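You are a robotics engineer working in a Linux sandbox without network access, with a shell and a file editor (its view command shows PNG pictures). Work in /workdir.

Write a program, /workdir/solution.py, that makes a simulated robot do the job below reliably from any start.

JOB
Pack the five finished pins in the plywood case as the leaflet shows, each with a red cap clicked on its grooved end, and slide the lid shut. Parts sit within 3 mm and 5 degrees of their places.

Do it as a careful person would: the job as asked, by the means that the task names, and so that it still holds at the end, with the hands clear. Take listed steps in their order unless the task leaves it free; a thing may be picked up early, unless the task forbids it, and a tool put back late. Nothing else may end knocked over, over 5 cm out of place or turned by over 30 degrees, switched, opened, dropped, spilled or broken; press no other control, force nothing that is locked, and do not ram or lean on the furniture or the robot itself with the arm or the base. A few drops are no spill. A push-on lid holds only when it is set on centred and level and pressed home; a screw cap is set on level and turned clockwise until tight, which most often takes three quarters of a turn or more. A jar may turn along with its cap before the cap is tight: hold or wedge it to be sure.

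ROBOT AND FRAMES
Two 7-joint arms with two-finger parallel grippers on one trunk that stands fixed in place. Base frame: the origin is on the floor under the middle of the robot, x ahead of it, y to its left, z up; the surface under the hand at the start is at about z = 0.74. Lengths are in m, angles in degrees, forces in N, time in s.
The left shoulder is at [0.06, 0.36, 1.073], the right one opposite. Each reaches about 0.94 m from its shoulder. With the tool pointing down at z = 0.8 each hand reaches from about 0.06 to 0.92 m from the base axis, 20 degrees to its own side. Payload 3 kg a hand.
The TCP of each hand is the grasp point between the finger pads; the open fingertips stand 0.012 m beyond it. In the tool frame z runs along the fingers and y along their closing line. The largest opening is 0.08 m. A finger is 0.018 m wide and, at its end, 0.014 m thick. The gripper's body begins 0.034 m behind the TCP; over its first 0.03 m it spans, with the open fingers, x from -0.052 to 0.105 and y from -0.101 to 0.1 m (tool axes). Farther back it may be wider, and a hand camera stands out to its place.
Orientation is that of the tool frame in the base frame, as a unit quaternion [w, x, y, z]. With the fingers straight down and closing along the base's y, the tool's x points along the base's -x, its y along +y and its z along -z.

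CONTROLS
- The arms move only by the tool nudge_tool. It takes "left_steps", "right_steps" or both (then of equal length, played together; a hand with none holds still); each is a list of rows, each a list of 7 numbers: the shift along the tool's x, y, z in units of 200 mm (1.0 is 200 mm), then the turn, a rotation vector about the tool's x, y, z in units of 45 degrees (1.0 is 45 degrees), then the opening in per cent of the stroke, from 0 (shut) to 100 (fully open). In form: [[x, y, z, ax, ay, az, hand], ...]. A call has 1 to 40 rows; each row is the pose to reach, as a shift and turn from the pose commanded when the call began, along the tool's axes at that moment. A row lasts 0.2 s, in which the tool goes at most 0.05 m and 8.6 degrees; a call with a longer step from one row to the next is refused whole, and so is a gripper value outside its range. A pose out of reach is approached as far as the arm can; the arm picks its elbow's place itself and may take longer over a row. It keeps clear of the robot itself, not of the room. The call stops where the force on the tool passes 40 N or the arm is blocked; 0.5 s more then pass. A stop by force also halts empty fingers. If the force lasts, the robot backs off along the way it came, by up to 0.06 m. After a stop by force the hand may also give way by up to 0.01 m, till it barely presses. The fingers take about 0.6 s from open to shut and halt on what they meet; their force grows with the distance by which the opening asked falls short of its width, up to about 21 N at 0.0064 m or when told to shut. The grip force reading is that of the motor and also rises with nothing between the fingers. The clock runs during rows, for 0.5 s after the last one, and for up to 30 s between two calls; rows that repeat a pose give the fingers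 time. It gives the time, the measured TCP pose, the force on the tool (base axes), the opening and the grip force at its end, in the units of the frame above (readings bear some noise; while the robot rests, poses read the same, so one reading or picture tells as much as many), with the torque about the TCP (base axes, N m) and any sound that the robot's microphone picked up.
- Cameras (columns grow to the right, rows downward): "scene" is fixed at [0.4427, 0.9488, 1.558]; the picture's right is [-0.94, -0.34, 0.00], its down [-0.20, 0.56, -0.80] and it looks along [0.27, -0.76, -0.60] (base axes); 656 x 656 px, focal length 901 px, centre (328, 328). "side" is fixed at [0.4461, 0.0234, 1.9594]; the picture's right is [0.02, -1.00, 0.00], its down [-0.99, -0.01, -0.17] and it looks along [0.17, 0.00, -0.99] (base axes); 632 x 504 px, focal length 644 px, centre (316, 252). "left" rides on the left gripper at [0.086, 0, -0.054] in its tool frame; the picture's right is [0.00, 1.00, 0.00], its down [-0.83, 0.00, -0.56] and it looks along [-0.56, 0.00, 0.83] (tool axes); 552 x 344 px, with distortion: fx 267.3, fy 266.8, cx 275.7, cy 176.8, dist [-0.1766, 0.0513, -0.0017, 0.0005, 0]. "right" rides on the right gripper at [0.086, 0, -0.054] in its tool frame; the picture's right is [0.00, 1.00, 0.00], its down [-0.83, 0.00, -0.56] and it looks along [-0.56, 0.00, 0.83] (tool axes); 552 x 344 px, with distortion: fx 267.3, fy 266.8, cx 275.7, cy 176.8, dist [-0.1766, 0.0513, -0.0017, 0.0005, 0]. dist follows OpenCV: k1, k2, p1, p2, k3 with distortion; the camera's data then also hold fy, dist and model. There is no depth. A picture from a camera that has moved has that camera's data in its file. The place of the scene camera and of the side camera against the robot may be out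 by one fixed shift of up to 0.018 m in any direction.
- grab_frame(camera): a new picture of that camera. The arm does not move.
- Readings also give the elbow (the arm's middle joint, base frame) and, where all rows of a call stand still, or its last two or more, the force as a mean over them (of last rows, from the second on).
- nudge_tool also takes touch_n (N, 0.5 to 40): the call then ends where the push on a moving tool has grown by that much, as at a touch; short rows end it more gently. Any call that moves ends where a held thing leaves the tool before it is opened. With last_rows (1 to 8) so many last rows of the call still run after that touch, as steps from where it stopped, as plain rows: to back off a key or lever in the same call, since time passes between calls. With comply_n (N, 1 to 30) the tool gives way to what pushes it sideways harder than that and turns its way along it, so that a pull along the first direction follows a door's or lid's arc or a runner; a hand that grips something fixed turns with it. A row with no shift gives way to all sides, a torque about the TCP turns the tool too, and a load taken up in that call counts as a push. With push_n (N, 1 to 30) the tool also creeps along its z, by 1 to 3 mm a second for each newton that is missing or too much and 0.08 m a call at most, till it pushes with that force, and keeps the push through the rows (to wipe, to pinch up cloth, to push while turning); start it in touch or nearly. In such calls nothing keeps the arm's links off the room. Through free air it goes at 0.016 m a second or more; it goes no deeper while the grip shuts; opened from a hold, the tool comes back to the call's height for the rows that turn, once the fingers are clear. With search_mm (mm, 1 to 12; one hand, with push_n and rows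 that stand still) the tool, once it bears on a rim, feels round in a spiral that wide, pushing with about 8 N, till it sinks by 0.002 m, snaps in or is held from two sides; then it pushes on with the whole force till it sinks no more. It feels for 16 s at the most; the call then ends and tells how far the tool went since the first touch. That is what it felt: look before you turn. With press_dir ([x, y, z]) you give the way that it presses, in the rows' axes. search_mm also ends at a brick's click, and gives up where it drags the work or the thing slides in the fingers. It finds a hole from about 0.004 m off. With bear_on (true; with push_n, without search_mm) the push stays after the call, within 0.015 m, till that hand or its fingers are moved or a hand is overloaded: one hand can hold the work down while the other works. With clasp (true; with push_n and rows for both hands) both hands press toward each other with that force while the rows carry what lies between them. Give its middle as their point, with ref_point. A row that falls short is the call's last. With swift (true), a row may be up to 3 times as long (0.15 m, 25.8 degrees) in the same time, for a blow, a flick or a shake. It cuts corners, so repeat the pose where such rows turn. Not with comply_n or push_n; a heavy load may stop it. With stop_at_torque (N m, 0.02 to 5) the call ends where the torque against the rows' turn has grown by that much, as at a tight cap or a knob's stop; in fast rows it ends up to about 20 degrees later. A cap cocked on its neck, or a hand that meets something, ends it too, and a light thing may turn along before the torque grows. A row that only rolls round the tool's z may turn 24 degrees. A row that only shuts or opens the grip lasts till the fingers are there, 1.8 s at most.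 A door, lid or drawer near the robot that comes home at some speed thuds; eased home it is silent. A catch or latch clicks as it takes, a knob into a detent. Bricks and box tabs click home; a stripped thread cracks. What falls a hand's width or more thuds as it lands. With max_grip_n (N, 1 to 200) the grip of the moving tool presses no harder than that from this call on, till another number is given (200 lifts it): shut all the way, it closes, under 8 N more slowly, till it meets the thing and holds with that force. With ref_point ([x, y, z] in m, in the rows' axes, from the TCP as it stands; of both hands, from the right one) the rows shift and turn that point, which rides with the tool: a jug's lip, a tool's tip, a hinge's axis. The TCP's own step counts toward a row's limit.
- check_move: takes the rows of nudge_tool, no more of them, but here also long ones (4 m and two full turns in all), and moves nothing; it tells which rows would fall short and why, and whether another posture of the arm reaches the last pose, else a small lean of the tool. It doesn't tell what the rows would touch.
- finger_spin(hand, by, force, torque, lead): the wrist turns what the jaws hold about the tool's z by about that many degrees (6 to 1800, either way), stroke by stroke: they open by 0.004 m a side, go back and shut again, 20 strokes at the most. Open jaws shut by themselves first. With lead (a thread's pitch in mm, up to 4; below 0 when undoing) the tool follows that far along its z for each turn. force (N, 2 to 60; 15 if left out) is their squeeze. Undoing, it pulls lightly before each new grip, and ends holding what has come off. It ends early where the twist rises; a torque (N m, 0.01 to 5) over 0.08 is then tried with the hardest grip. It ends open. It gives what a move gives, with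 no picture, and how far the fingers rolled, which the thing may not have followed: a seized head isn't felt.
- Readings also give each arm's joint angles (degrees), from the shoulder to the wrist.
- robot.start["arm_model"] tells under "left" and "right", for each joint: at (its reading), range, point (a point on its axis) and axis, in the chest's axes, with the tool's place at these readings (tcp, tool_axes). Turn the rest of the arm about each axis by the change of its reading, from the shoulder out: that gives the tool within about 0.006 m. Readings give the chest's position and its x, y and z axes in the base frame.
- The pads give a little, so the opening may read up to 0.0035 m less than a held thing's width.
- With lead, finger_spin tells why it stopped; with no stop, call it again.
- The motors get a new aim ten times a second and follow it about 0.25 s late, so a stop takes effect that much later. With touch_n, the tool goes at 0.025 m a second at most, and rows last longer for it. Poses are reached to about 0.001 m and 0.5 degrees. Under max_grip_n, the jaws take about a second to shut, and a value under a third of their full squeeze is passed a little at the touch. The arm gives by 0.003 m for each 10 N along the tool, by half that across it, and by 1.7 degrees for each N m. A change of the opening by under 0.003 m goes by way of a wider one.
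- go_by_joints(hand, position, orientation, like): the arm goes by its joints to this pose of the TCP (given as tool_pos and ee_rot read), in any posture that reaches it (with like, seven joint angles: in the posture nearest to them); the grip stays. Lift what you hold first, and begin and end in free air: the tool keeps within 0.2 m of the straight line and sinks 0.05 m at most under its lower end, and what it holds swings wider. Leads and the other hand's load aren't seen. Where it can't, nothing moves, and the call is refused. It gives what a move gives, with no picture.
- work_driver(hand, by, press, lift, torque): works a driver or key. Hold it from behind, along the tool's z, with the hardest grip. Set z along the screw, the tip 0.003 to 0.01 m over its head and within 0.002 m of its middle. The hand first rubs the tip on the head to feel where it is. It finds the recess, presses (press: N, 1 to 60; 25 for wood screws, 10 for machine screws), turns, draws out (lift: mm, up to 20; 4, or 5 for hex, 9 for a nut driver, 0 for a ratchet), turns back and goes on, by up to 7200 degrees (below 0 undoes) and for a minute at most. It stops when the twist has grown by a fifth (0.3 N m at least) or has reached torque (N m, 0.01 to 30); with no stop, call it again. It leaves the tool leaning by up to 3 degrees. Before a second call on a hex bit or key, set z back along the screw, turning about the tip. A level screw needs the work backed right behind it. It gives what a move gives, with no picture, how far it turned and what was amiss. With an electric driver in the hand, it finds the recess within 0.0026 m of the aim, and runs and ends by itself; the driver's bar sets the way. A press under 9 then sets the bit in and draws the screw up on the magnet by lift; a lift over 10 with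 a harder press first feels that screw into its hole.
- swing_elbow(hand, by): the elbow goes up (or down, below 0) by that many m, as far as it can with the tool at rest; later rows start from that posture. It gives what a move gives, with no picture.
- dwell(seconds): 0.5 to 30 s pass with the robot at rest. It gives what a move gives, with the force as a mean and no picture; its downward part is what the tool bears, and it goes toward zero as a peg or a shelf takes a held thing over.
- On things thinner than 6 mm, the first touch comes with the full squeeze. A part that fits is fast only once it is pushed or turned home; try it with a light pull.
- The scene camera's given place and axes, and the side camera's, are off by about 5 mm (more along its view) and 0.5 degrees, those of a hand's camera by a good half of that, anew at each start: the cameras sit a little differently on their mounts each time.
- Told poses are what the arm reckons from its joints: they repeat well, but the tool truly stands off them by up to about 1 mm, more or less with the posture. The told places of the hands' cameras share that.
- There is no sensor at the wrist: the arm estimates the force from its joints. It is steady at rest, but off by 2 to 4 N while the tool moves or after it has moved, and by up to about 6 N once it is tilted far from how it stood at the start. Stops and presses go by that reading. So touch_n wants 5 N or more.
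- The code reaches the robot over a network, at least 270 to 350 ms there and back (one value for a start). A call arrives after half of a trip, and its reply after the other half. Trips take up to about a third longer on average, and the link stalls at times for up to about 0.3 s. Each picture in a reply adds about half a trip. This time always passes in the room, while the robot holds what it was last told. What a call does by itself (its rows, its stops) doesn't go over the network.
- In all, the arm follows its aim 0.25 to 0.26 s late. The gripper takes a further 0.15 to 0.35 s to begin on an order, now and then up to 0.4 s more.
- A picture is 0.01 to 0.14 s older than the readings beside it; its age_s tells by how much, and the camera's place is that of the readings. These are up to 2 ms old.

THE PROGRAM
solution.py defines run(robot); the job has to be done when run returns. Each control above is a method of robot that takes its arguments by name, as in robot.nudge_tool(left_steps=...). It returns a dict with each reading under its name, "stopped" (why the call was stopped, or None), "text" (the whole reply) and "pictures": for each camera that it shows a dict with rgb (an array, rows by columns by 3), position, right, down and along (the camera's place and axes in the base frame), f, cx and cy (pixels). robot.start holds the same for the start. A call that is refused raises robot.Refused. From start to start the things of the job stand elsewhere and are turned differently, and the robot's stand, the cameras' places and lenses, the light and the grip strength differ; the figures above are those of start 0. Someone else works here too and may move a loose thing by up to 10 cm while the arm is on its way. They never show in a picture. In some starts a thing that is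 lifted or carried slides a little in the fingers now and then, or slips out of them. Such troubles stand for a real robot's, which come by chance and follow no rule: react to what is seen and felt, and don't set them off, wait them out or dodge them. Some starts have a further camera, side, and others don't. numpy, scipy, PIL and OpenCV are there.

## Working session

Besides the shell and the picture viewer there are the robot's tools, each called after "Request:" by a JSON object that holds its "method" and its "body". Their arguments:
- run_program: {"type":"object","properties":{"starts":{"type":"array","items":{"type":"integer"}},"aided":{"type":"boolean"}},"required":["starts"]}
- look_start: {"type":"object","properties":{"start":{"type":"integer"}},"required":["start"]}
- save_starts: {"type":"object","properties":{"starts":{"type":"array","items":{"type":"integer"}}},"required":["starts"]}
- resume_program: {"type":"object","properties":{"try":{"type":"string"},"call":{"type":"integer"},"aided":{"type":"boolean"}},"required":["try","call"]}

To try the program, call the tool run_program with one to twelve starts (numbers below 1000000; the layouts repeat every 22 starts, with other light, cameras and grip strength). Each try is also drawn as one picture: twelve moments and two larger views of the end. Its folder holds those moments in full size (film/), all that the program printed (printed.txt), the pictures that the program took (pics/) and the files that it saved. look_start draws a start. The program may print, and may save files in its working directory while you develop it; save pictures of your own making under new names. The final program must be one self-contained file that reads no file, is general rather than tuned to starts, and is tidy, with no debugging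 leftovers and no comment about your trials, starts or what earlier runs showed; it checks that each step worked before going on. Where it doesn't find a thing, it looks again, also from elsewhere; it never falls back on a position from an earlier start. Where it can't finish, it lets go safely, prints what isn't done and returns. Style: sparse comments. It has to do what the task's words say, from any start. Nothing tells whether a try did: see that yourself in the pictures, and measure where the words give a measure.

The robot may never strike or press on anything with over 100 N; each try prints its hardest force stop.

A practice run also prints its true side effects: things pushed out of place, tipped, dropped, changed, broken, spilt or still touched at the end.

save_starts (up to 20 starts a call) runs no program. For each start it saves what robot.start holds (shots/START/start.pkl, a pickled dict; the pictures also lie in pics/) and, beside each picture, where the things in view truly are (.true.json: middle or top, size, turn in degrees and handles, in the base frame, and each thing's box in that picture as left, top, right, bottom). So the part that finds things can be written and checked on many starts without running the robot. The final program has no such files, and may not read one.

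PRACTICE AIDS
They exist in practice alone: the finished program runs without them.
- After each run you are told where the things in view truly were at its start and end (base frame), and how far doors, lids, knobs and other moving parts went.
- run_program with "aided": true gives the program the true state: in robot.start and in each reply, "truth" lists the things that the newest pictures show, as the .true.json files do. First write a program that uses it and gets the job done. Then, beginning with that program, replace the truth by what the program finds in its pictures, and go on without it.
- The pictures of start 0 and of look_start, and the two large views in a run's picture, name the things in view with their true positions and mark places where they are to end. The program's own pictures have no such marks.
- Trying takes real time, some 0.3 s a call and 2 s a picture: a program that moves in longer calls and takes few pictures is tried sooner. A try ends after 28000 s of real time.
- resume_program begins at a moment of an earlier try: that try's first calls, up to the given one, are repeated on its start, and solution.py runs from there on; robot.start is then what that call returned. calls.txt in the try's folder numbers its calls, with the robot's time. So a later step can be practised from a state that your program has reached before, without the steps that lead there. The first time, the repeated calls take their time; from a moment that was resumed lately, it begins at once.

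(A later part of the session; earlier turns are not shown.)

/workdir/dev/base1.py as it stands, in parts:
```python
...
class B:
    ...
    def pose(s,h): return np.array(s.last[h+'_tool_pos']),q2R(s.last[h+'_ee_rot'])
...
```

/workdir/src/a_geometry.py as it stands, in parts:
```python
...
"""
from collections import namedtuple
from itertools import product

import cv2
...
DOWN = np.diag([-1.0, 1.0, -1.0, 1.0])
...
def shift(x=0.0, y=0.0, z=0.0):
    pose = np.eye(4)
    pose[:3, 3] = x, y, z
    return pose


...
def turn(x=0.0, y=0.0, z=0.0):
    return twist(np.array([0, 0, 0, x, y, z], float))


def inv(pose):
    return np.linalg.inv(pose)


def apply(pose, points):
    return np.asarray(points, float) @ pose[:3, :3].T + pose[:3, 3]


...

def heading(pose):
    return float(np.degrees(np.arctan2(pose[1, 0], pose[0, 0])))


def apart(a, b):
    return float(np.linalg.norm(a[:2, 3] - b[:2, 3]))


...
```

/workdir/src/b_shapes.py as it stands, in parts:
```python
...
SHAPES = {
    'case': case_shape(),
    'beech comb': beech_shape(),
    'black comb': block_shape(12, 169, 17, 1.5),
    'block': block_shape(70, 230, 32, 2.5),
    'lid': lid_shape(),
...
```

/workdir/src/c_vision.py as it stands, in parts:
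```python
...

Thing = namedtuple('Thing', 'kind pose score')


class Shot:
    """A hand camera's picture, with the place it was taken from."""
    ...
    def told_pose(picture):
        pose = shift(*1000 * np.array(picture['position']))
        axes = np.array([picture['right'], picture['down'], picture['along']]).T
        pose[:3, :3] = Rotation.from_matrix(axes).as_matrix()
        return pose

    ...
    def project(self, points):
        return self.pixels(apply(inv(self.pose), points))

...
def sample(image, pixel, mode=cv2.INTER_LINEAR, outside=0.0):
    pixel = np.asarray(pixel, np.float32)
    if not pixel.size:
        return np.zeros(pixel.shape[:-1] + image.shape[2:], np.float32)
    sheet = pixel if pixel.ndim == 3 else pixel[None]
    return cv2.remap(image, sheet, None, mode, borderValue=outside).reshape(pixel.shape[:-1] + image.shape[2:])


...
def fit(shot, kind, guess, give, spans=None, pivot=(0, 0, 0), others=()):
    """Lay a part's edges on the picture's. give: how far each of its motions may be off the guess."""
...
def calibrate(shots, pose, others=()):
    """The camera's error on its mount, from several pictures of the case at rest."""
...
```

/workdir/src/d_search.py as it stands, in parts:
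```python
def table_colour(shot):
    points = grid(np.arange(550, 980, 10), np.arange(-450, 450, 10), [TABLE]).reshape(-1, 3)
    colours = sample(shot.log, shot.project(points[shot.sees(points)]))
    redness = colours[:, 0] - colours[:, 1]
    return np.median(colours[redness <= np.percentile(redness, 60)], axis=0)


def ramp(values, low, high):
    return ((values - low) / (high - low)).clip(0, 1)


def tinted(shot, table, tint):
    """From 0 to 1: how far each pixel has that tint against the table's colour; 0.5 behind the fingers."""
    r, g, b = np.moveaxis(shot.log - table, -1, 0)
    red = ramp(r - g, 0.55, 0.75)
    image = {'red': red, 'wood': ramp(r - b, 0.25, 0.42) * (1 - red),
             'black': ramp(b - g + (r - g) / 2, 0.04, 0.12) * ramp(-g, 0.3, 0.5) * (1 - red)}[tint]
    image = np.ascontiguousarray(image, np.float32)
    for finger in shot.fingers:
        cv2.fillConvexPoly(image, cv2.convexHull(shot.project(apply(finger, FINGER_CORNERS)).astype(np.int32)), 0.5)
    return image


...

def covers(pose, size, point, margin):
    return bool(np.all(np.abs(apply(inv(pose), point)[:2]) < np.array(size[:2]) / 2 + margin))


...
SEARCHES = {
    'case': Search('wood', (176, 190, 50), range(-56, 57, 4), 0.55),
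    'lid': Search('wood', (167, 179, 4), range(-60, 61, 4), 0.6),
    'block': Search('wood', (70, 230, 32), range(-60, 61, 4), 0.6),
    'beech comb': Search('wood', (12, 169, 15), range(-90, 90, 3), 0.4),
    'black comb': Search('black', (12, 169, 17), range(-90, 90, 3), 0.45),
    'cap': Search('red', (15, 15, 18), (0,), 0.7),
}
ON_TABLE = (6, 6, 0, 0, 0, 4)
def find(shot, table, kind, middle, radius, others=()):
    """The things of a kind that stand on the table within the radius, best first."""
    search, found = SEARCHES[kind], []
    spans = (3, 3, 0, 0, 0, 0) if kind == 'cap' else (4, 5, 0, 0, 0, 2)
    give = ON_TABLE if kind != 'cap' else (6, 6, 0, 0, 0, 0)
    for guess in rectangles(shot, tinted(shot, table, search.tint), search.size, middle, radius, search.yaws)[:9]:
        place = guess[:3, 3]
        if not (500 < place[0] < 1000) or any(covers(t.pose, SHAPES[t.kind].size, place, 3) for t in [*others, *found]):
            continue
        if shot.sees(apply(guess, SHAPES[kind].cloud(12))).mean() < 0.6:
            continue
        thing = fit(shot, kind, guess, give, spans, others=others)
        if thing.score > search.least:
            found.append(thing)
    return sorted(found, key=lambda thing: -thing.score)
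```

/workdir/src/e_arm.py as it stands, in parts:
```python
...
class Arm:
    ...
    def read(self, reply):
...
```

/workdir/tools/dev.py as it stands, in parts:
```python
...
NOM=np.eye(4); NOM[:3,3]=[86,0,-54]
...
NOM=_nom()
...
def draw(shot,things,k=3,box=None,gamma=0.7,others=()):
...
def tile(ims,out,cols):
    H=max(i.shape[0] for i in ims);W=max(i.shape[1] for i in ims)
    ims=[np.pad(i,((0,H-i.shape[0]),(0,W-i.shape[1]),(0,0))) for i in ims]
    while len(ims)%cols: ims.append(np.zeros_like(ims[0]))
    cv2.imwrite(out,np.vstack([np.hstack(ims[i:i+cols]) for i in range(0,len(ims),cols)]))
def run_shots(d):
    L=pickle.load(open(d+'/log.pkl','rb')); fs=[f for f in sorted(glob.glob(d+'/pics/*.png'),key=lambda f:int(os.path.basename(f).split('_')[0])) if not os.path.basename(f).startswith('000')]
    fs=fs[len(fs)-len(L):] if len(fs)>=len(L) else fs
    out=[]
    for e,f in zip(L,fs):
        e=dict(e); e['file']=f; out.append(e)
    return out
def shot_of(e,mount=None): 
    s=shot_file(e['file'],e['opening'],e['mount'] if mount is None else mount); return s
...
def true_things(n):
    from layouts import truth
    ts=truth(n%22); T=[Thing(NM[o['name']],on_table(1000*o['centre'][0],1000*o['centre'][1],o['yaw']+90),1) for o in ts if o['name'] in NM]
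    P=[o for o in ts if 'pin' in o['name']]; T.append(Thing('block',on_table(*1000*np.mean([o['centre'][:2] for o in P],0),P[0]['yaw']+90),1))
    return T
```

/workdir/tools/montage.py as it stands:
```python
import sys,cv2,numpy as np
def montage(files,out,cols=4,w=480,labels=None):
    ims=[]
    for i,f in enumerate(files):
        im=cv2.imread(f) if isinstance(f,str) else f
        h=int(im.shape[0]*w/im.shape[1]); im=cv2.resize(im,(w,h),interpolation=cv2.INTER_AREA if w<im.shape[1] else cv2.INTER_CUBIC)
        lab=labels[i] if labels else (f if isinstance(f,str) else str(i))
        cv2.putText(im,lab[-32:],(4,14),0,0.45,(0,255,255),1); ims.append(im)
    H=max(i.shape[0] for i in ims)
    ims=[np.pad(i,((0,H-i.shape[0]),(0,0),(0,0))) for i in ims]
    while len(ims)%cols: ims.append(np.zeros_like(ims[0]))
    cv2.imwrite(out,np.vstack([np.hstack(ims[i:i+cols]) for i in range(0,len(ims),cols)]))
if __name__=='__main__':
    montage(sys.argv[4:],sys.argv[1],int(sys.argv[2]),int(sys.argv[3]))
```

```bash
cd /workdir && cat tools/dev.py tools/layouts.py dev/x_survey.py /tmp/t7.py; ls runs view | head -150; cat tools/kin.py
```

```text
import sys,json,glob,pickle,os,time
sys.path.insert(0,'/workdir/tools')
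_src=''.join(open(f).read() for f in sorted(glob.glob('/workdir/src/[a-z]_*.py')))
exec(compile(_src,'solution','exec'))
from montage import montage
np.set_printoptions(precision=2,suppress=True,linewidth=200)
NOM=np.eye(4); NOM[:3,3]=[86,0,-54]
def _nom():
    s=pickle.load(open('/workdir/shots/0/start.pkl','rb')); p=s['pictures']['right']
    tool=tpose(s,'right'); return inv(tool)@Shot(p,tool,80,np.eye(4)).told
def tpose(r,h):
    q=r[h+'_ee_rot']; T=shift(*1000*np.array(r[h+'_tool_pos'])); T[:3,:3]=Rotation.from_quat([*q[1:],q[0]]).as_matrix(); return T
NOM=_nom()
def shot_file(f,opening=80,mount=np.eye(4)):
    p=json.load(open(f.replace('.png','.json'))); p['rgb']=cv2.imread(f)[:,:,::-1].copy()
    s=Shot(p,np.eye(4),opening,mount); s.tool=s.told@inv(NOM); return s
def shot_log(e,mount=np.eye(4)):
    t,h,x=e; return Shot(x['pictures'][h],tpose(x['reading'],h),1000*x['reading'][h+'_width'],mount)
def draw(shot,things,k=3,box=None,gamma=0.7,others=()):
    im=cv2.resize((255*(shot.lens['rgb'][:,:,::-1]/255.)**gamma).astype(np.uint8),None,fx=k,fy=k,interpolation=cv2.INTER_CUBIC)
    allp=[]
    for t in things:
        _,px,n,_,_=shot.outline(SHAPES[t.kind],t.pose,others); allp.append(px)
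        for q in px: cv2.circle(im,tuple(int(z) for z in ((q+0.5)*k-0.5).round()),1 if k>2 else 0,(255,255,0),-1)
        if len(px) and box is None: cv2.putText(im,'%s %.2f'%(t.kind[:5],t.score),tuple(int(z) for z in px.min(0)*k),0,0.45,(0,255,255),1)
    if box=='auto':
        a=np.concatenate(allp); box=[*np.maximum(a.min(0)-10,0).astype(int),*(a.max(0)+10).astype(int)]
    return im if box is None else im[box[1]*k:box[3]*k,box[0]*k:box[2]*k]
def show(p): return np.r_[p[:3,3]-[0,0,TABLE],untwist(p)[3:]]
def tile(ims,out,cols):
    H=max(i.shape[0] for i in ims);W=max(i.shape[1] for i in ims)
    ims=[np.pad(i,((0,H-i.shape[0]),(0,W-i.shape[1]),(0,0))) for i in ims]
    while len(ims)%cols: ims.append(np.zeros_like(ims[0]))
    cv2.imwrite(out,np.vstack([np.hstack(ims[i:i+cols]) for i in range(0,len(ims),cols)]))
def run_shots(d):
    L=pickle.load(open(d+'/log.pkl','rb')); fs=[f for f in sorted(glob.glob(d+'/pics/*.png'),key=lambda f:int(os.path.basename(f).split('_')[0])) if not os.path.basename(f).startswith('000')]
    fs=fs[len(fs)-len(L):] if len(fs)>=len(L) else fs
    out=[]
    for e,f in zip(L,fs):
        e=dict(e); e['file']=f; out.append(e)
    return out
def shot_of(e,mount=None): 
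    s=shot_file(e['file'],e['opening'],e['mount'] if mount is None else mount); return s
NM={'plywood case':'case','sliding plywood lid':'lid','beech comb':'beech comb','black comb':'black comb','red end cap':'cap'}
def true_things(n):
    from layouts import truth
    ts=truth(n%22); T=[Thing(NM[o['name']],on_table(1000*o['centre'][0],1000*o['centre'][1],o['yaw']+90),1) for o in ts if o['name'] in NM]
    P=[o for o in ts if 'pin' in o['name']]; T.append(Thing('block',on_table(*1000*np.mean([o['centre'][:2] for o in P],0),P[0]['yaw']+90),1))
    return T
import json,glob,numpy as np,cv2
def truth(n):
    out={}
    for f in sorted(glob.glob(f'/workdir/shots/{n}/pics/*.true.json')):
        d=json.load(open(f))
        for t in (d if isinstance(d,list) else d['things']):
            out[(t['name'],tuple(t['centre']))]=t
    return list(out.values())
def draw(ts,k=560,extra=()):
    im=np.full((int(.56*k),int(.95*k),3),255,np.uint8)
    P=lambda x,y:(int((0.45-y)*k),int((1.04-x)*k))
    for s in (1,-1): cv2.circle(im,P(.06,.36*s),int(.785*k),(200,200,200),1)
    cv2.line(im,P(.52,1),P(.52,-1),(0,150,0),1)
    for t in ts:
        x,y,_=t['centre'];a,b,_=t['size'];c,s=np.cos(np.radians(t['yaw'])),np.sin(np.radians(t['yaw']))
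        col=(0,0,255) if 'cap' in t['name'] else (0,0,0) if 'black' in t['name'] else (255,0,0) if 'pin' in t['name'] else (0,120,200)
        cv2.polylines(im,[np.array([P(x+c*i*a/2-s*j*b/2,y+s*i*a/2+c*j*b/2) for i,j in((1,1),(1,-1),(-1,-1),(-1,1))])],True,col,1)
    for poly,col in extra: cv2.polylines(im,[np.array([P(*p[:2]) for p in poly])],True,col,1)
    return im
if __name__=='__main__':
    from montage import montage
    montage([draw(truth(n)) for n in range(22)],'/workdir/view/layouts.png',4,500)
    print({t['name'] for n in range(40) for t in truth(n)},{t['foot_top_z'][0] for n in range(40) for t in truth(n)})
def run(robot):
    arms = [Arm(robot, 'right'), Arm(robot, 'left')]
    for arm in arms:
        arm.travel(on_table(450, 450 * arm.sign) @ shift(z=310) @ DOWN, TABLE + 280)
    for arm in arms:
        s = arm.sign
        for x, y, z, yaw in ((660, 20, 290, 0), (740, 110, 230, 75), (790, 150, 230, 145), (800, 330, 260, 90), (545, 240, 280, 0)):
            arm.travel(on_table(x, s * y, -s * yaw) @ shift(z=z) @ DOWN, TABLE + 220)
            arm.look()
        arm.travel(on_table(450, 450 * s) @ shift(z=310) @ DOWN, TABLE + 280)
from dev import *
ims=[]
for n in map(int,sys.argv[1:]):
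    E=run_shots(f'/workdir/runs/010_start{n}'); T=true_things(n)
    for h in (0,5):
        S=[shot_of(e) for e in E[h:h+5]]; tab=table_colour(S[0])
        c=find(S[0],tab,'case',(780,0),300)[0]
        m,c,sc=calibrate(S[:3],c.pose); tc=[t for t in T if t.kind=='case'][0]
        print(n,E[h]['side'][0],untwist(m),'case err',untwist(inv(tc.pose)@c.pose)[[0,1,5]],'%.2f %.2f'%(c.score,sc),end=' | ')
        for i,e in enumerate(E[h:h+5]):
            s=shot_of(e,m); oth=[c]; out=''
            for k in (['lid','beech comb','cap'] if h==0 else ['block','black comb','cap']):
                F=find(s,tab,k,(750,-200 if h==0 else 200),330,oth)
                for f in F:
                    d=min(apart(f.pose,t.pose) for t in T if t.kind==k)
                    out+=k[:3] if k!='cap' else 'c'
                    if d>2.5: out+='(%.0f,%.2f)'%(d,f.score)
                oth+=F
            print(out,end=' | ')
            if n==int(sys.argv[1]): ims.append(draw(s,oth,1))
        print()
tile(ims,f'/workdir/view/s{sys.argv[1]}.png',3)
runs:
003_start12
004_start0
005_start0
006_start0
007_start0
008_start0
009_start0
010_start1
010_start13
010_start17
010_start20
010_start8
010_start9

view:
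a.png
b.png
l007.png
l009.png
layouts.png
mounts0.pkl
s17.png
s20.png
import numpy as np, pickle
from scipy.spatial.transform import Rotation as Rot
R0=np.diag([-1.,1,-1])
def rot(ax,d): return Rot.from_euler(ax,d,degrees=True).as_matrix()
def skew(a): return np.array([[0,-a[2],a[1]],[a[2],0,-a[0]],[-a[1],a[0],0]])
class Arm:
    def __init__(s,start,h):
        m=start['arm_model'][h]; c=np.array(start['chest position'])
        s.at=np.array(m['at']); s.rng=np.array(m['range']); s.P=np.array(m['point'])+c
        s.A=np.array(m['axis']); s.A/=np.linalg.norm(s.A,axis=1)[:,None]
        s.tcp=np.array(m['tcp'])+c; s.R=Rot.from_matrix(np.array(m['tool_axes']).T).as_matrix(); s.K=[skew(a) for a in s.A]
    def fk(s,q):
        R=np.eye(3);t=np.zeros(3);P=[];A=[]
        for i,a in enumerate(np.radians(q-s.at)):
            P.append(R@s.P[i]+t);A.append(R@s.A[i])
            Ri=np.eye(3)+np.sin(a)*s.K[i]+(1-np.cos(a))*s.K[i]@s.K[i]
            t=t+R@(s.P[i]-Ri@s.P[i]);R=R@Ri
        return R@s.tcp+t,R@s.R,np.array(P),np.array(A)
    def ik(s,p,R,q,n=80):
        q=np.array(q,float)
        for it in range(n):
            t,Rt,P,A=s.fk(q)
            e=np.r_[p-t,0.3*Rot.from_matrix(R@Rt.T).as_rotvec()]
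            if np.linalg.norm(e)<2e-4: return q
            J=np.vstack([np.cross(A,t-P).T,0.3*A.T])
            d=np.degrees(J.T@np.linalg.solve(J@J.T+1e-4*np.eye(6),e))
            q=np.clip(q+d*min(1,20/np.abs(d).max()),s.rng[:,0],s.rng[:,1])
        return None
```

View /workdir/start0/pics/000_scene.png

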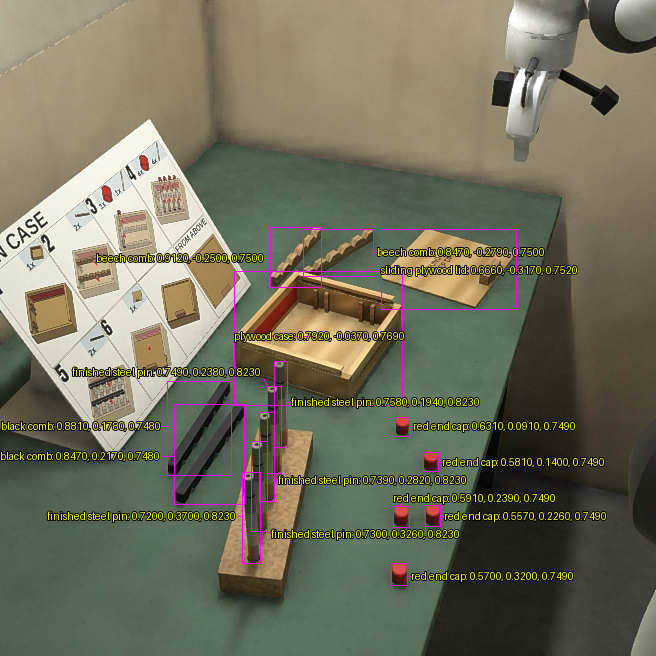

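View /workdir/view/layouts.png

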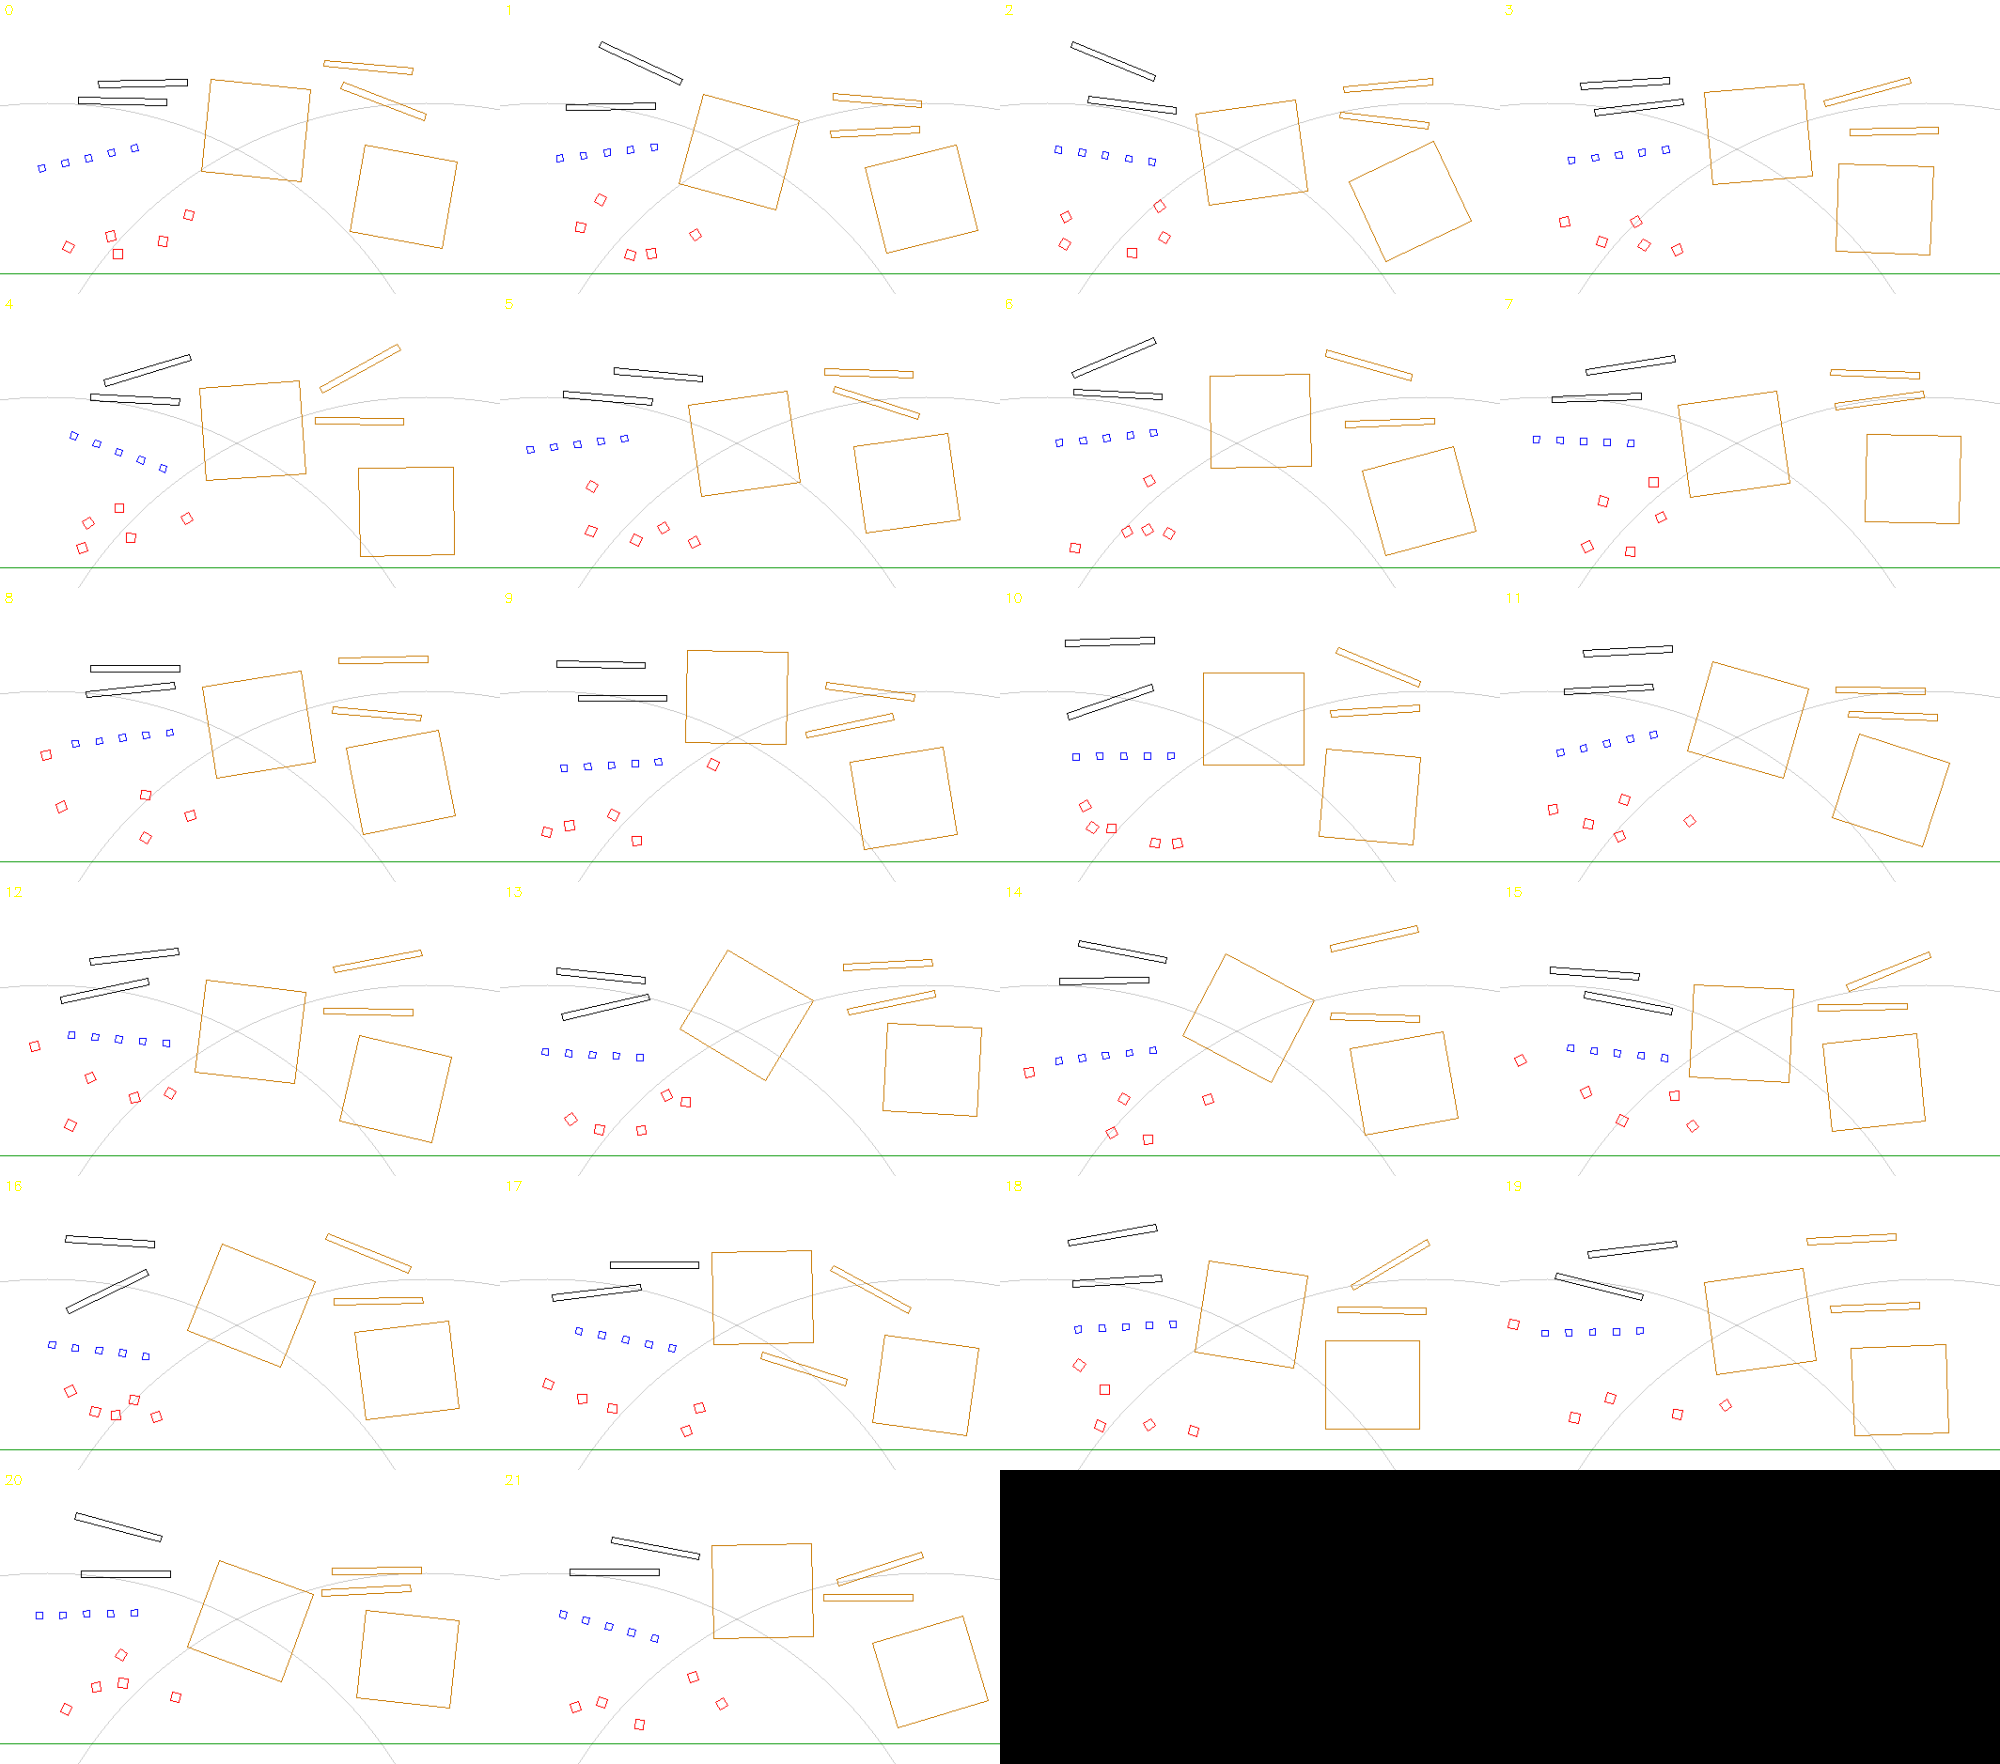

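```bash
cd /workdir && cat dev/base1.py | head -120; cat shots/0/pics/000_scene.true.json | head -60; ls runs/009_start0 runs/006_start0; cat runs/006_start0/printed.txt | tail -30
```

```text
import numpy as np, time, pickle
from scipy.spatial.transform import Rotation as Rot
np.set_printoptions(precision=2,suppress=True,linewidth=200)
R0=np.diag([-1.,1,-1])
def rz(d): return Rot.from_euler('z',d,degrees=True).as_matrix()
def ry(d): return Rot.from_euler('y',d,degrees=True).as_matrix()
def rx(d): return Rot.from_euler('x',d,degrees=True).as_matrix()
def q2R(q): return Rot.from_quat([q[1],q[2],q[3],q[0]]).as_matrix()
def R2q(R):
    q=Rot.from_matrix(R).as_quat(); return [float(q[3]),float(q[0]),float(q[1]),float(q[2])]
CAMP=np.array([0.086,0,-0.054]); Z=np.array([0,0,1.])
class B:
    def __init__(s,robot):
        s.r=robot; s.last=robot.start; s.grip={h:(100 if s.last[h+'_width']>0.075 else 0) for h in ('left','right')}; s.log=[]; s.cmd={h:s.pose(h) for h in ('left','right')}
    def pose(s,h): return np.array(s.last[h+'_tool_pos']),q2R(s.last[h+'_ee_rot'])
    def rep(s,h,p,R,tag=''):
        q,Rb=s.pose(h); L=s.last
        extra=[l for l in L['text'].split('\n') if not l.startswith(('left','right','chest','time_s'))]
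        print(tag,h[0],'t',L['time_s'],'e',(q-p)*1000,np.degrees(Rot.from_matrix(Rb@R.T).as_rotvec()),'F',L[h+'_contact_force'],'w',L[h+'_width'],L[h+'_gripper_force'],np.round(L[h+'_joint angles']).astype(int),*extra)
    def move(s,h,p=None,R=None,g=None,step=0.04,hold=0,tag='',**kw):
        p0,Ra=s.cmd[h]
        p=p0 if p is None else np.array(p,float); R=Ra if R is None else R
        if g is not None: s.grip[h]=g
        d=Ra.T@(p-p0); rv=Rot.from_matrix(Ra.T@R).as_rotvec()
        n=int(max(1,np.ceil(np.linalg.norm(d)/step),np.ceil(np.degrees(np.linalg.norm(rv))/7.5)))
        rows=[[*(d*k/n/0.2),*(np.degrees(rv)*k/n/45),s.grip[h]] for k in range(1,n+1)]
        rows+=[rows[-1]]*hold
        rows=[[float(x) for x in r] for r in rows]
        s.last=s.r.nudge_tool(**{h+'_steps':rows},**kw)
        s.rep(h,p,R,tag)
        s.cmd[h]=(p,R)
        if s.last['stopped'] or np.linalg.norm(s.pose(h)[0]-p)>0.004 or 'push_n' in kw: s.cmd[h]=s.pose(h)
        return s.last
    def joints(s,h,p,R,like=None,tag='gbj'):
        kw={} if like is None else dict(like=[float(x) for x in like])
        s.last=s.r.go_by_joints(hand=h,position=[float(x) for x in p],orientation=R2q(R),**kw); s.rep(h,p,R,tag); s.cmd[h]=(np.array(p,float),R)
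    def dwell(s,h,t):
        s.last=s.r.dwell(seconds=t); s.rep(h,*s.cmd[h],'dwell')
    def snap(s,h,tag=''):
        r=s.r.grab_frame(camera=h); r['reading']={k:v for k,v in s.last.items() if k!='pictures'}
        s.log.append((tag,h,r)); s.save()
        return r
    def truth(s,name,cam='side'):
        r=s.r.grab_frame(camera=cam); t=[t for t in r['truth'] if name in t['name']]
        print('   truth',[(x['name'][:8],x['centre'],x['yaw'],x['tilt']) for x in t]); return t
    def save(s): pickle.dump(s.log,open('log.pkl','wb'))
    def view(s,h,target,dist,az,pitch=0,tag=''):
        R=rz(az)@ry(-pitch)@R0
        al=R@np.array([-0.563,0,0.8265])
        p=np.array(target)-dist*al-R@CAMP
        s.move(h,p,R); s.snap(h,tag)
{"time_s": 0.0, "things": [{"name": "plywood case", "centre": [0.792, -0.037, 0.769], "size": [0.19, 0.176, 0.058], "yaw": -96.0, "tilt": 0, "foot_top_z": [0.74, 0.798], "box": [234, 271, 402, 405]}, {"name": "beech comb", "centre": [0.912, -0.25, 0.75], "size": [0.169, 0.012, 0.02], "yaw": -95.0, "tilt": 0, "foot_top_z": [0.74, 0.76], "box": [270, 227, 321, 287]}, {"name": "black comb", "centre": [0.847, 0.217, 0.748], "size": [0.169, 0.012, 0.017], "yaw": -91.0, "tilt": 0, "foot_top_z": [0.74, 0.757], "box": [174, 404, 244, 504]}, {"name": "beech comb", "centre": [0.847, -0.279, 0.75], "size": [0.169, 0.012, 0.02], "yaw": -111.0, "tilt": 0, "foot_top_z": [0.74, 0.76], "box": [303, 229, 373, 276]}, {"name": "black comb", "centre": [0.881, 0.178, 0.748], "size": [0.169, 0.012, 0.017], "yaw": -89.0, "tilt": 0, "foot_top_z": [0.74, 0.757], "box": [167, 381, 231, 475]}, {"name": "finished steel pin", "centre": [0.72, 0.37, 0.823], "size": [0.012, 0.012, 0.15], "yaw": -78.0, "tilt": 0, "foot_top_z": [0.748, 0.898], "box": [242, 472, 260, 563]}, {"name":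 "finished steel pin", "centre": [0.73, 0.326, 0.823], "size": [0.012, 0.012, 0.15], "yaw": -78.0, "tilt": 0, "foot_top_z": [0.748, 0.898], "box": [251, 441, 267, 531]}, {"name": "finished steel pin", "centre": [0.739, 0.282, 0.823], "size": [0.012, 0.012, 0.15], "yaw": -78.0, "tilt": 0, "foot_top_z": [0.748, 0.898], "box": [259, 412, 274, 501]}, {"name": "finished steel pin", "centre": [0.749, 0.238, 0.823], "size": [0.012, 0.012, 0.15], "yaw": -78.0, "tilt": 0, "foot_top_z": [0.748, 0.898], "box": [267, 386, 281, 473]}, {"name": "finished steel pin", "centre": [0.758, 0.194, 0.823], "size": [0.012, 0.012, 0.15], "yaw": -78.0, "tilt": 0, "foot_top_z": [0.748, 0.898], "box": [274, 361, 287, 447]}, {"name": "sliding plywood lid", "centre": [0.666, -0.317, 0.752], "size": [0.179, 0.167, 0.024], "yaw": -100.0, "tilt": 0, "foot_top_z": [0.74, 0.764], "box": [381, 229, 516, 309]}, {"name": "red end cap", "centre": [0.57, 0.32, 0.749], "size": [0.017, 0.017, 0.018], "yaw": -119.0, "tilt": 0, "foot_top_z": [0.74, 0.758], "box": [391, 563, 407, 585]}, {"name": "red end cap", "centre": [0.557, 0.226, 0.749], "size": [0.017, 0.017, 0.018], "yaw": -90.0, "tilt": 0, "foot_top_z": [0.74, 0.758], "box": [425, 505, 440, 526]}, {"name": "red end cap", "centre": [0.591, 0.239, 0.749], "size": [0.017, 0.017, 0.018], "yaw": -77.0, "tilt": 0, "foot_top_z": [0.74, 0.758], "box": [393, 506, 409, 527]}, {"name": "red end cap", "centre": [0.581, 0.14, 0.749], "size": [0.017, 0.017, 0.018], "yaw": -96.0, "tilt": 0, "foot_top_z": [0.74, 0.758], "box": [423, 452, 438, 471]}, {"name": "red end cap", "centre": [0.631, 0.091, 0.749], "size": [0.017, 0.017, 0.018], "yaw": -105.0, "tilt": 0, "foot_top_z": [0.74, 0.758], "box": [395, 417, 409, 436]}]}runs/006_start0:
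calls.txt
film
film.png
log.pkl
pics
printed.txt
solution.py

runs/009_start0:
calls.txt
film
film.png
log.pkl
pics
printed.txt
solution.py
 r t 68.3 e [-0.68  0.16 -0.4 ] [0.23 0.44 0.07] F [-2.1, 1.1, -2.1] w 0.08 0.0 [   0   66    8   68  -56   12 -123]
 r t 70.2 e [-0.43 -0.53  0.1 ] [ 0.05  0.44 -0.11] F [-4.2, -0.3, -2.6] w 0.08 0.1 [  -1   80   14   47  -49   20 -136]
 r t 72.4 e [-0.33 -0.43  1.  ] [-0.04  0.19  0.1 ] F [-2.3, 0.7, 1.3] w 0.08 0.0 [   0   84   14   42  -49   20 -137]
 r t 74.7 e [-0.88  0.26 -0.4 ] [-0.    0.08 -0.  ] F [-2.3, -1.5, -2.1] w 0.08 0.0 [   2   72    5   62  -56   11 -121]
   truth [('beech co', [0.871, -0.245, 0.75], -95.0, 0), ('beech co', [0.723, -0.013, 0.756], -96.0, 0)]
 r t 77.2 e [-0.39 -0.04  0.6 ] [-0.    0.08 -0.  ] F [-1.3, 0.3, 1.0] w 0.08 0.1 [   9   62   -7   78  -68    2 -100]
   truth [('beech co', [0.818, -0.24, 0.75], -95.0, 0), ('beech co', [0.723, -0.013, 0.756], -96.0, 0)]
 r t 79.1 e [-0.15 -0.37 -0.2 ] [-0.1   0.34 -0.04] F [-4.3, -1.0, -2.5] w 0.08 0.1 [   4   55    1   82  -64    7 -110]
   truth [('beech co', [0.817, -0.24, 0.75], -95.0, 0), ('beech co', [0.723, -0.013, 0.756], -96.0, 0)]
 r t 83.2 e [-0.1  0.3  0.5] [ 0.01  0.16 -0.27] F [-3.1, -1.5, -2.2] w 0.08 0.0 [ -2  49  15  78 -13  56 -69]
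 r t 85.5 e [-1.  -0.1 -0.1] [ 0.01  0.16 -0.11] F [-4.5, -1.2, -1.4] w 0.0318 0.1 [  0  61  13  64 -14  56 -70]
 r t 87.0 e [-0.5  0.3 -0.3] [ 0.01  0.16 -0.11] F [-4.9, -1.9, -1.0] w 0.0318 0.1 [  1  66  13  61 -14  54 -70]
close r t 88.4 e [-0.5  0.2  0. ] [ 0.01  0.16 -0.11] F [-3.9, -2.6, -1.3] w 0.0115 21.1 [  1  66  13  61 -14  54 -70]
 r t 89.9 e [-0.4 -0.5 -1.2] [ 0.01  0.16 -0.11] F [-3.5, -2.3, -2.6] w 0.0118 20.9 [ -1  53  14  74 -14  55 -69]
 r t 92.7 e [0.59 0.43 0.6 ] [-0.09 -0.08  0.16] F [-2.6, -0.9, -2.0] w 0.0118 21.4 [ 17  44  16  94 -16  45 -44]
 r t 94.7 e [-0.01  0.53  0.  ] [ 0.    0.   -0.16] F [-2.4, -0.8, -0.6] w 0.0118 21.1 [ 17  45  16  93 -16  44 -43]
 r t 96.7 e [0.19 0.73 0.4 ] [ 0.    0.   -0.16] F [-3.4, -2.2, 0.2] w 0.0118 21.0 [ 18  47  16  93 -17  43 -43]
 r t 99.4 e [0.59 0.93 2.2 ] [-0.16  0.01 -0.08] F [-3.6, -2.0, 1.7] w 0.0118 21.2 [ 18  50  15  92 -18  41 -42]
   truth [('beech co', [0.648, -0.005, 0.756], -96.0, 1), ('beech co', [0.723, -0.013, 0.756], -96.0, 0)]
 r t 102.4 e [0.39 0.83 2.1 ] [-0.09 -0.08 -0.16] F [-3.8, -1.6, -0.3] w 0.0177 0.2 [ 18  50  15  92 -18  41 -42]
 r t 104.0 e [-0.01  0.23  0.6 ] [ 0.    0.   -0.16] F [-3.3, -2.2, -0.9] w 0.0177 0.1 [ 16  40  18  94 -15  49 -44]
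   truth [('plywood ', [0.685, -0.009, 0.769], -96.0, 0), ('beech co', [0.647, -0.005, 0.756], -96.0, 0), ('black co', [0.847, 0.217, 0.748], -91.0, 0), ('beech co', [0.723, -0.013, 0.756], -96.0, 0), ('black co', [0.881, 0.178, 0.748], -89.0, 0), ('finished', [0.72, 0.37, 0.823], -78.0, 0), ('finished', [0.73, 0.326, 0.823], -78.0, 0), ('finished', [0.739, 0.282, 0.823], -78.0, 0), ('finished', [0.749, 0.238, 0.823], -78.0, 0), ('finished', [0.758, 0.194, 0.823], -78.0, 0), ('sliding ', [0.666, -0.317, 0.752], -100.0, 0), ('red end ', [0.57, 0.32, 0.749], -119.0, 0), ('red end ', [0.557, 0.226, 0.749], -90.0, 0), ('red end ', [0.591, 0.239, 0.749], -77.0, 0), ('red end ', [0.581, 0.14, 0.749], -96.0, 0), ('red end ', [0.598, 0.093, 0.749], -106.0, 0)]
 r t 108.0 e [-0.2  0.5  0.6] [ 0.11  0.34 -0.34] F [-3.1, -1.1, -1.8] w 0.0798 0.1 [  3  -4   4 134   1  50   7]
 r t 109.7 e [-0.02  0.43  0.57] [0.03 0.34 0.02] F [-4.1, -0.1, -1.2] w 0.0798 0.2 [  3  20   2 122  -1  38  16]
 r t 113.6 e [-0.08  0.9   0.3 ] [-0.29  0.35 -0.14] F [-4.1, -1.8, -1.9] w 0.0798 0.0 [-14  27  16 116 -12  39 -70]
 r t 117.6 e [-0.1   0.22  0.5 ] [-0.21  0.25 -0.1 ] F [-3.3, -2.3, -1.7] w 0.0798 0.1 [ -26   35   31  107  -26   45 -150]
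 r t 119.6 e [-0.84 -0.25  0.46] [ 0.32  0.32 -0.11] F [-3.6, -0.9, -1.9] w 0.0798 0.0 [ -11   62   29   66  -22   73 -153]
 r t 123.5 e [-0.43  0.4   1.13] [-0.   -0.12 -0.24] F [-3.9, 0.4, -2.4] w 0.0798 0.1 [-25  27  27 131   7  22 -88]
 r t 127.3 e [-0.2   0.03  1.13] [-0.13  0.   -0.44] F [-3.1, -0.7, -1.7] w 0.0798 0.0 [ 30  25 -19 138  22   5   2]
 r t 129.6 e [-0.3  0.3  0.7] [ 0.    0.   -0.34] F [-5.1, -0.2, -1.2] w 0.0798 0.1 [ 41  -5 -34 134  -4  50  10]
```

```bash
cd /workdir && python3 - <<'EOF'
import re
def sub(f,a,b,c=1):
    s=open(f).read(); assert a in s,(f,a); open(f,'w').write(s.replace(a,b,c))
sub('src/a_geometry.py','from collections import namedtuple\n','from collections import namedtuple\nfrom dataclasses import dataclass\n')
sub('src/a_geometry.py','''def heading(pose):''','''def raised(pose, height):
    return shift(z=height) @ pose


def pitched(azimuth, pitch):
    """The tool, camera on top, swung up from pointing down toward the azimuth."""
    return turn(z=azimuth) @ turn(y=-pitch) @ turn(z=180) @ DOWN


def heading(pose):''')
sub('src/c_vision.py',"Thing = namedtuple('Thing', 'kind pose score')\n",'''@dataclass(eq=False)
class Thing:
    kind: str
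    pose: np.ndarray
    score: float = 0.0

    def cloud(self):
        return apply(self.pose, SHAPES[self.kind].cloud())
''')
sub('src/d_search.py','''def covers(pose, size, point, margin):
    return bool(np.all(np.abs(apply(inv(pose), point)[:2]) < np.array(size[:2]) / 2 + margin))''','''def covers(pose, size, points, margin):
    """Whether any of the points lies over a footprint grown by the margin."""
    return bool((np.abs(apply(inv(pose), points)[..., :2]) < np.array(size[:2]) / 2 + margin).all(-1).any())''')
sub('src/d_search.py',"SHAPES[kind].cloud(12))).mean() < 0.6","SHAPES[kind].cloud(12)), others).mean() < 0.6")
s=open('src/d_search.py').read()
s=s.replace("range(-56, 57, 4), 0.55","range(-56, 57, 4), 0.6").replace("range(-60, 61, 4), 0.6),\n    'block'","range(-60, 61, 4), 0.65),\n    'block'").replace("range(-90, 90, 3), 0.4)","range(-90, 90, 3), 0.55)").replace("range(-90, 90, 3), 0.45","range(-90, 90, 3), 0.72").replace("(0,), 0.7)","(0,), 0.75)")
open('src/d_search.py','w').write(s)
EOF
cat > /tmp/t8.py <<'EOF'
from dev import *
ims=[]
for n in map(int,sys.argv[1:]):
    E=run_shots(f'/workdir/runs/010_start{n}'); T=true_things(n)
    for h in (0,5):
        S=[shot_of(e) for e in E[h:h+5]]; tab=table_colour(S[0])
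        c=find(S[0],tab,'case',(780,0),300)[0]
        m,c,sc=calibrate(S[:3],c.pose); tc=[t for t in T if t.kind=='case'][0]
        print(n,E[h]['side'][0],end=' | ')
        for i,e in list(enumerate(E[h:h+5]))[2:]:
            s=shot_of(e,m); oth=[c]; out=''
            for k in (['lid','beech comb','cap'] if h==0 else ['block','black comb','cap']):
                F=find(s,tab,k,(750,-200 if h==0 else 200),330,oth)
                for f in F:
                    d=min(apart(f.pose,t.pose) for t in T if t.kind==k)
                    out+=(k[:3] if k!='cap' else 'c')+'%d'%(100*f.score)
                    if d>2.5: out+='(!%.0f)'%(d)
                    out+=' '
                oth+=F
                if k=='block' and F: oth+=[Thing('pin',F[0].pose@shift(0,45*j,8)) for j in range(-2,3)]
            print(out,end=' | ')
        print()
EOF
time ./py /tmp/t8.py 1 8 9 13 17 20
```

```text
1 r | lid95 bee84 c97  | lid95 bee86 bee85 c91  | lid91 bee76 bee72 c98  | 
1 l | blo83 c98 c97 c95 c95 c84  | blo77 bla91 bla74 c98 c98 c98 c97 c89  | blo83 c96 c95 c92 c90 c90  | 
8 r | lid95 bee80 c98  | lid93 bee81 bee75  | lid89 bee71 bee65 c98  | 
8 l | blo84 c99 c99 c99 c98  | blo78 bla91 bla81 c99 c99(!3) c99 c98 c97  | blo85 bla83(!5) bla76 c99 c98 c97 c96 c95  | 
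9 r | lid96 bee84 c99  | lid95 bee86 bee85 c98  | lid89 bee76 bee72 c99  | 
9 l | blo85 bla81 c99 c98 c98 c92  | blo80 bla90 bla84 bla73(!374) c99 c99 c98 c98 c96  | blo85 bla90 bla86 c99 c99 c98 c96 c94  | 
13 r | lid93 c97  | lid94 bee82 bee81 c92  | lid91 bee76 bee71 c98  | 
13 l | blo84 bla79 c98 c98 c95  | blo79 bla88 bla76 c99 c99 c97 c96  | blo85 bla93 bla82 c98 c97 c93 c93 c92  | 
17 r | lid95 bee80 bee79 c96  | lid96 bee79 bee78 c78  | lid91 bee81 bee73 c98  | 
17 l | blo82 c97 c97 c86 c83  | blo85 c98 c98 c97 c96 c95  | blo86 c97 c96 c96 c95 c89  | 
20 r | lid93 bee82  | lid93 bee81 bee79  | lid89 bee70 bee70  | 
20 l | blo86 c99 c99 c98 c98 c98  | blo83 bla94 bla89 c99 c99 c99 c99 c99  | blo87 c98 c98 c96 c96 c95  | 
real	0m42.927s
user	0m45.899s
sys	0m1.936s
```

```bash
cd /workdir && cat > /tmp/t9.py <<'EOF'
from dev import *
ims=[]
for n in (17,9):
    E=run_shots(f'/workdir/runs/010_start{n}'); T=true_things(n)
    S=[shot_of(e) for e in E[5:10]]; tab=table_colour(S[0])
    c=find(S[0],tab,'case',(780,0),300)[0]
    m,c,sc=calibrate(S[:3],c.pose)
    s=shot_of(E[8],m)
    F=[fit(s,t.kind,t.pose,ON_TABLE,(3,3,0,0,0,2)) for t in T if t.kind=='black comb']
    print([f.score for f in F])
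    for f in F:
        print(sample(s.log,s.project(apply(f.pose,[(0,y,17) for y in (-60,-20,20,60)])))-tab)
    ims+= [draw(s,F+find(s,tab,'black comb',(750,200),330,[c]),1), cv2.cvtColor((255*tinted(s,tab,'black')).astype(np.uint8),cv2.COLOR_GRAY2BGR)]
tile(ims,'view/a.png',2)
EOF
./py /tmp/t9.py
```

```text
[0.6557980381610229, 0.8348711186933742]
[[-0.1  -0.27 -0.1 ]
 [-0.08 -0.27 -0.08]
 [-0.09 -0.26 -0.08]
 [-0.04 -0.22 -0.04]]
[[-0.2  -0.36 -0.2 ]
 [-0.18 -0.35 -0.18]
 [-0.14 -0.3  -0.14]
 [-0.12 -0.29 -0.12]]
[0.8480093366690707, 0.9059177428839584]
[[-0.25 -0.43 -0.24]
 [-0.21 -0.38 -0.21]
 [-0.22 -0.38 -0.2 ]
 [-0.17 -0.34 -0.16]]
[[-0.28 -0.47 -0.3 ]
 [-0.27 -0.45 -0.27]
 [-0.24 -0.42 -0.26]
 [-0.31 -0.48 -0.3 ]]
```

View /workdir/view/a.png

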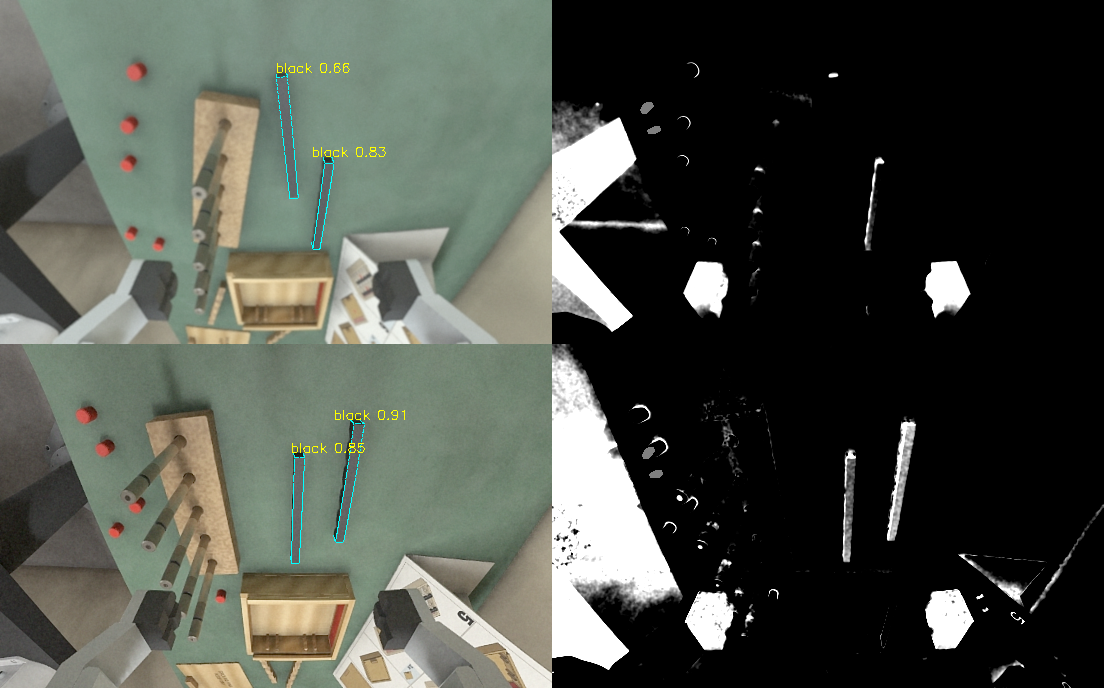

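```bash
cd /workdir && python3 - <<'EOF'
def sub(f,a,b,c=1):
    s=open(f).read(); assert a in s,(f,a); open(f,'w').write(s.replace(a,b,c))
sub('src/d_search.py',"ramp(b - g + (r - g) / 2, 0.04, 0.12) * ramp(-g, 0.3, 0.5)","ramp(b - g + (r - g) / 2, 0.07, 0.17) * ramp(-g, -0.35, -0.1)")
sub('src/d_search.py',"range(-90, 90, 3), 0.72","range(-90, 90, 3), 0.58")
sub('tools/dev.py',"s=Shot(p,np.eye(4),opening,mount); s.tool=s.told@inv(NOM); return s","return Shot(p,Shot.told_pose(p)@inv(NOM),opening,mount)")
EOF
./py /tmp/t9.py >/dev/null; ./py /tmp/t8.py 1 8 9 13 17 20 | grep ' l '
```

```text
1 l | blo83 c98 c97 c95 c95 c82  | blo76 bla91 bla76 c98 c98 c98 c97 c89  | blo83 c96 c95 c92 c90 c90  | 
8 l | blo84 c99 c99 c99 c98  | blo78 bla91 bla81 c99 c99(!3) c99 c98 c97  | blo85 bla76 c99 c98 c97 c96 c95  | 
9 l | blo85 bla81 c99 c98 c98 c92  | blo80 bla90 bla84 c99 c99 c98 c98 c96  | blo85 bla89 bla86 c99 c99 c98 c96 c94  | 
13 l | blo84 bla79 c98 c98 c94  | blo79 bla88 bla80 c99 c99 c97 c89  | blo85 bla93 bla82 c98 c97 c93 c93 c92  | 
17 l | blo82 bla61(!213) c97 c97 c86 c83  | blo85 bla83 bla65 c98 c97 c96 c95  | blo86 bla89 bla80 c97 c96 c96 c95 c89  | 
20 l | blo86 bla64 c99 c99 c98 c98 c98  | blo83 bla94 bla89 c99 c99 c99 c99 c99  | blo87 c98 c98 c96 c96 c95  | 
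```

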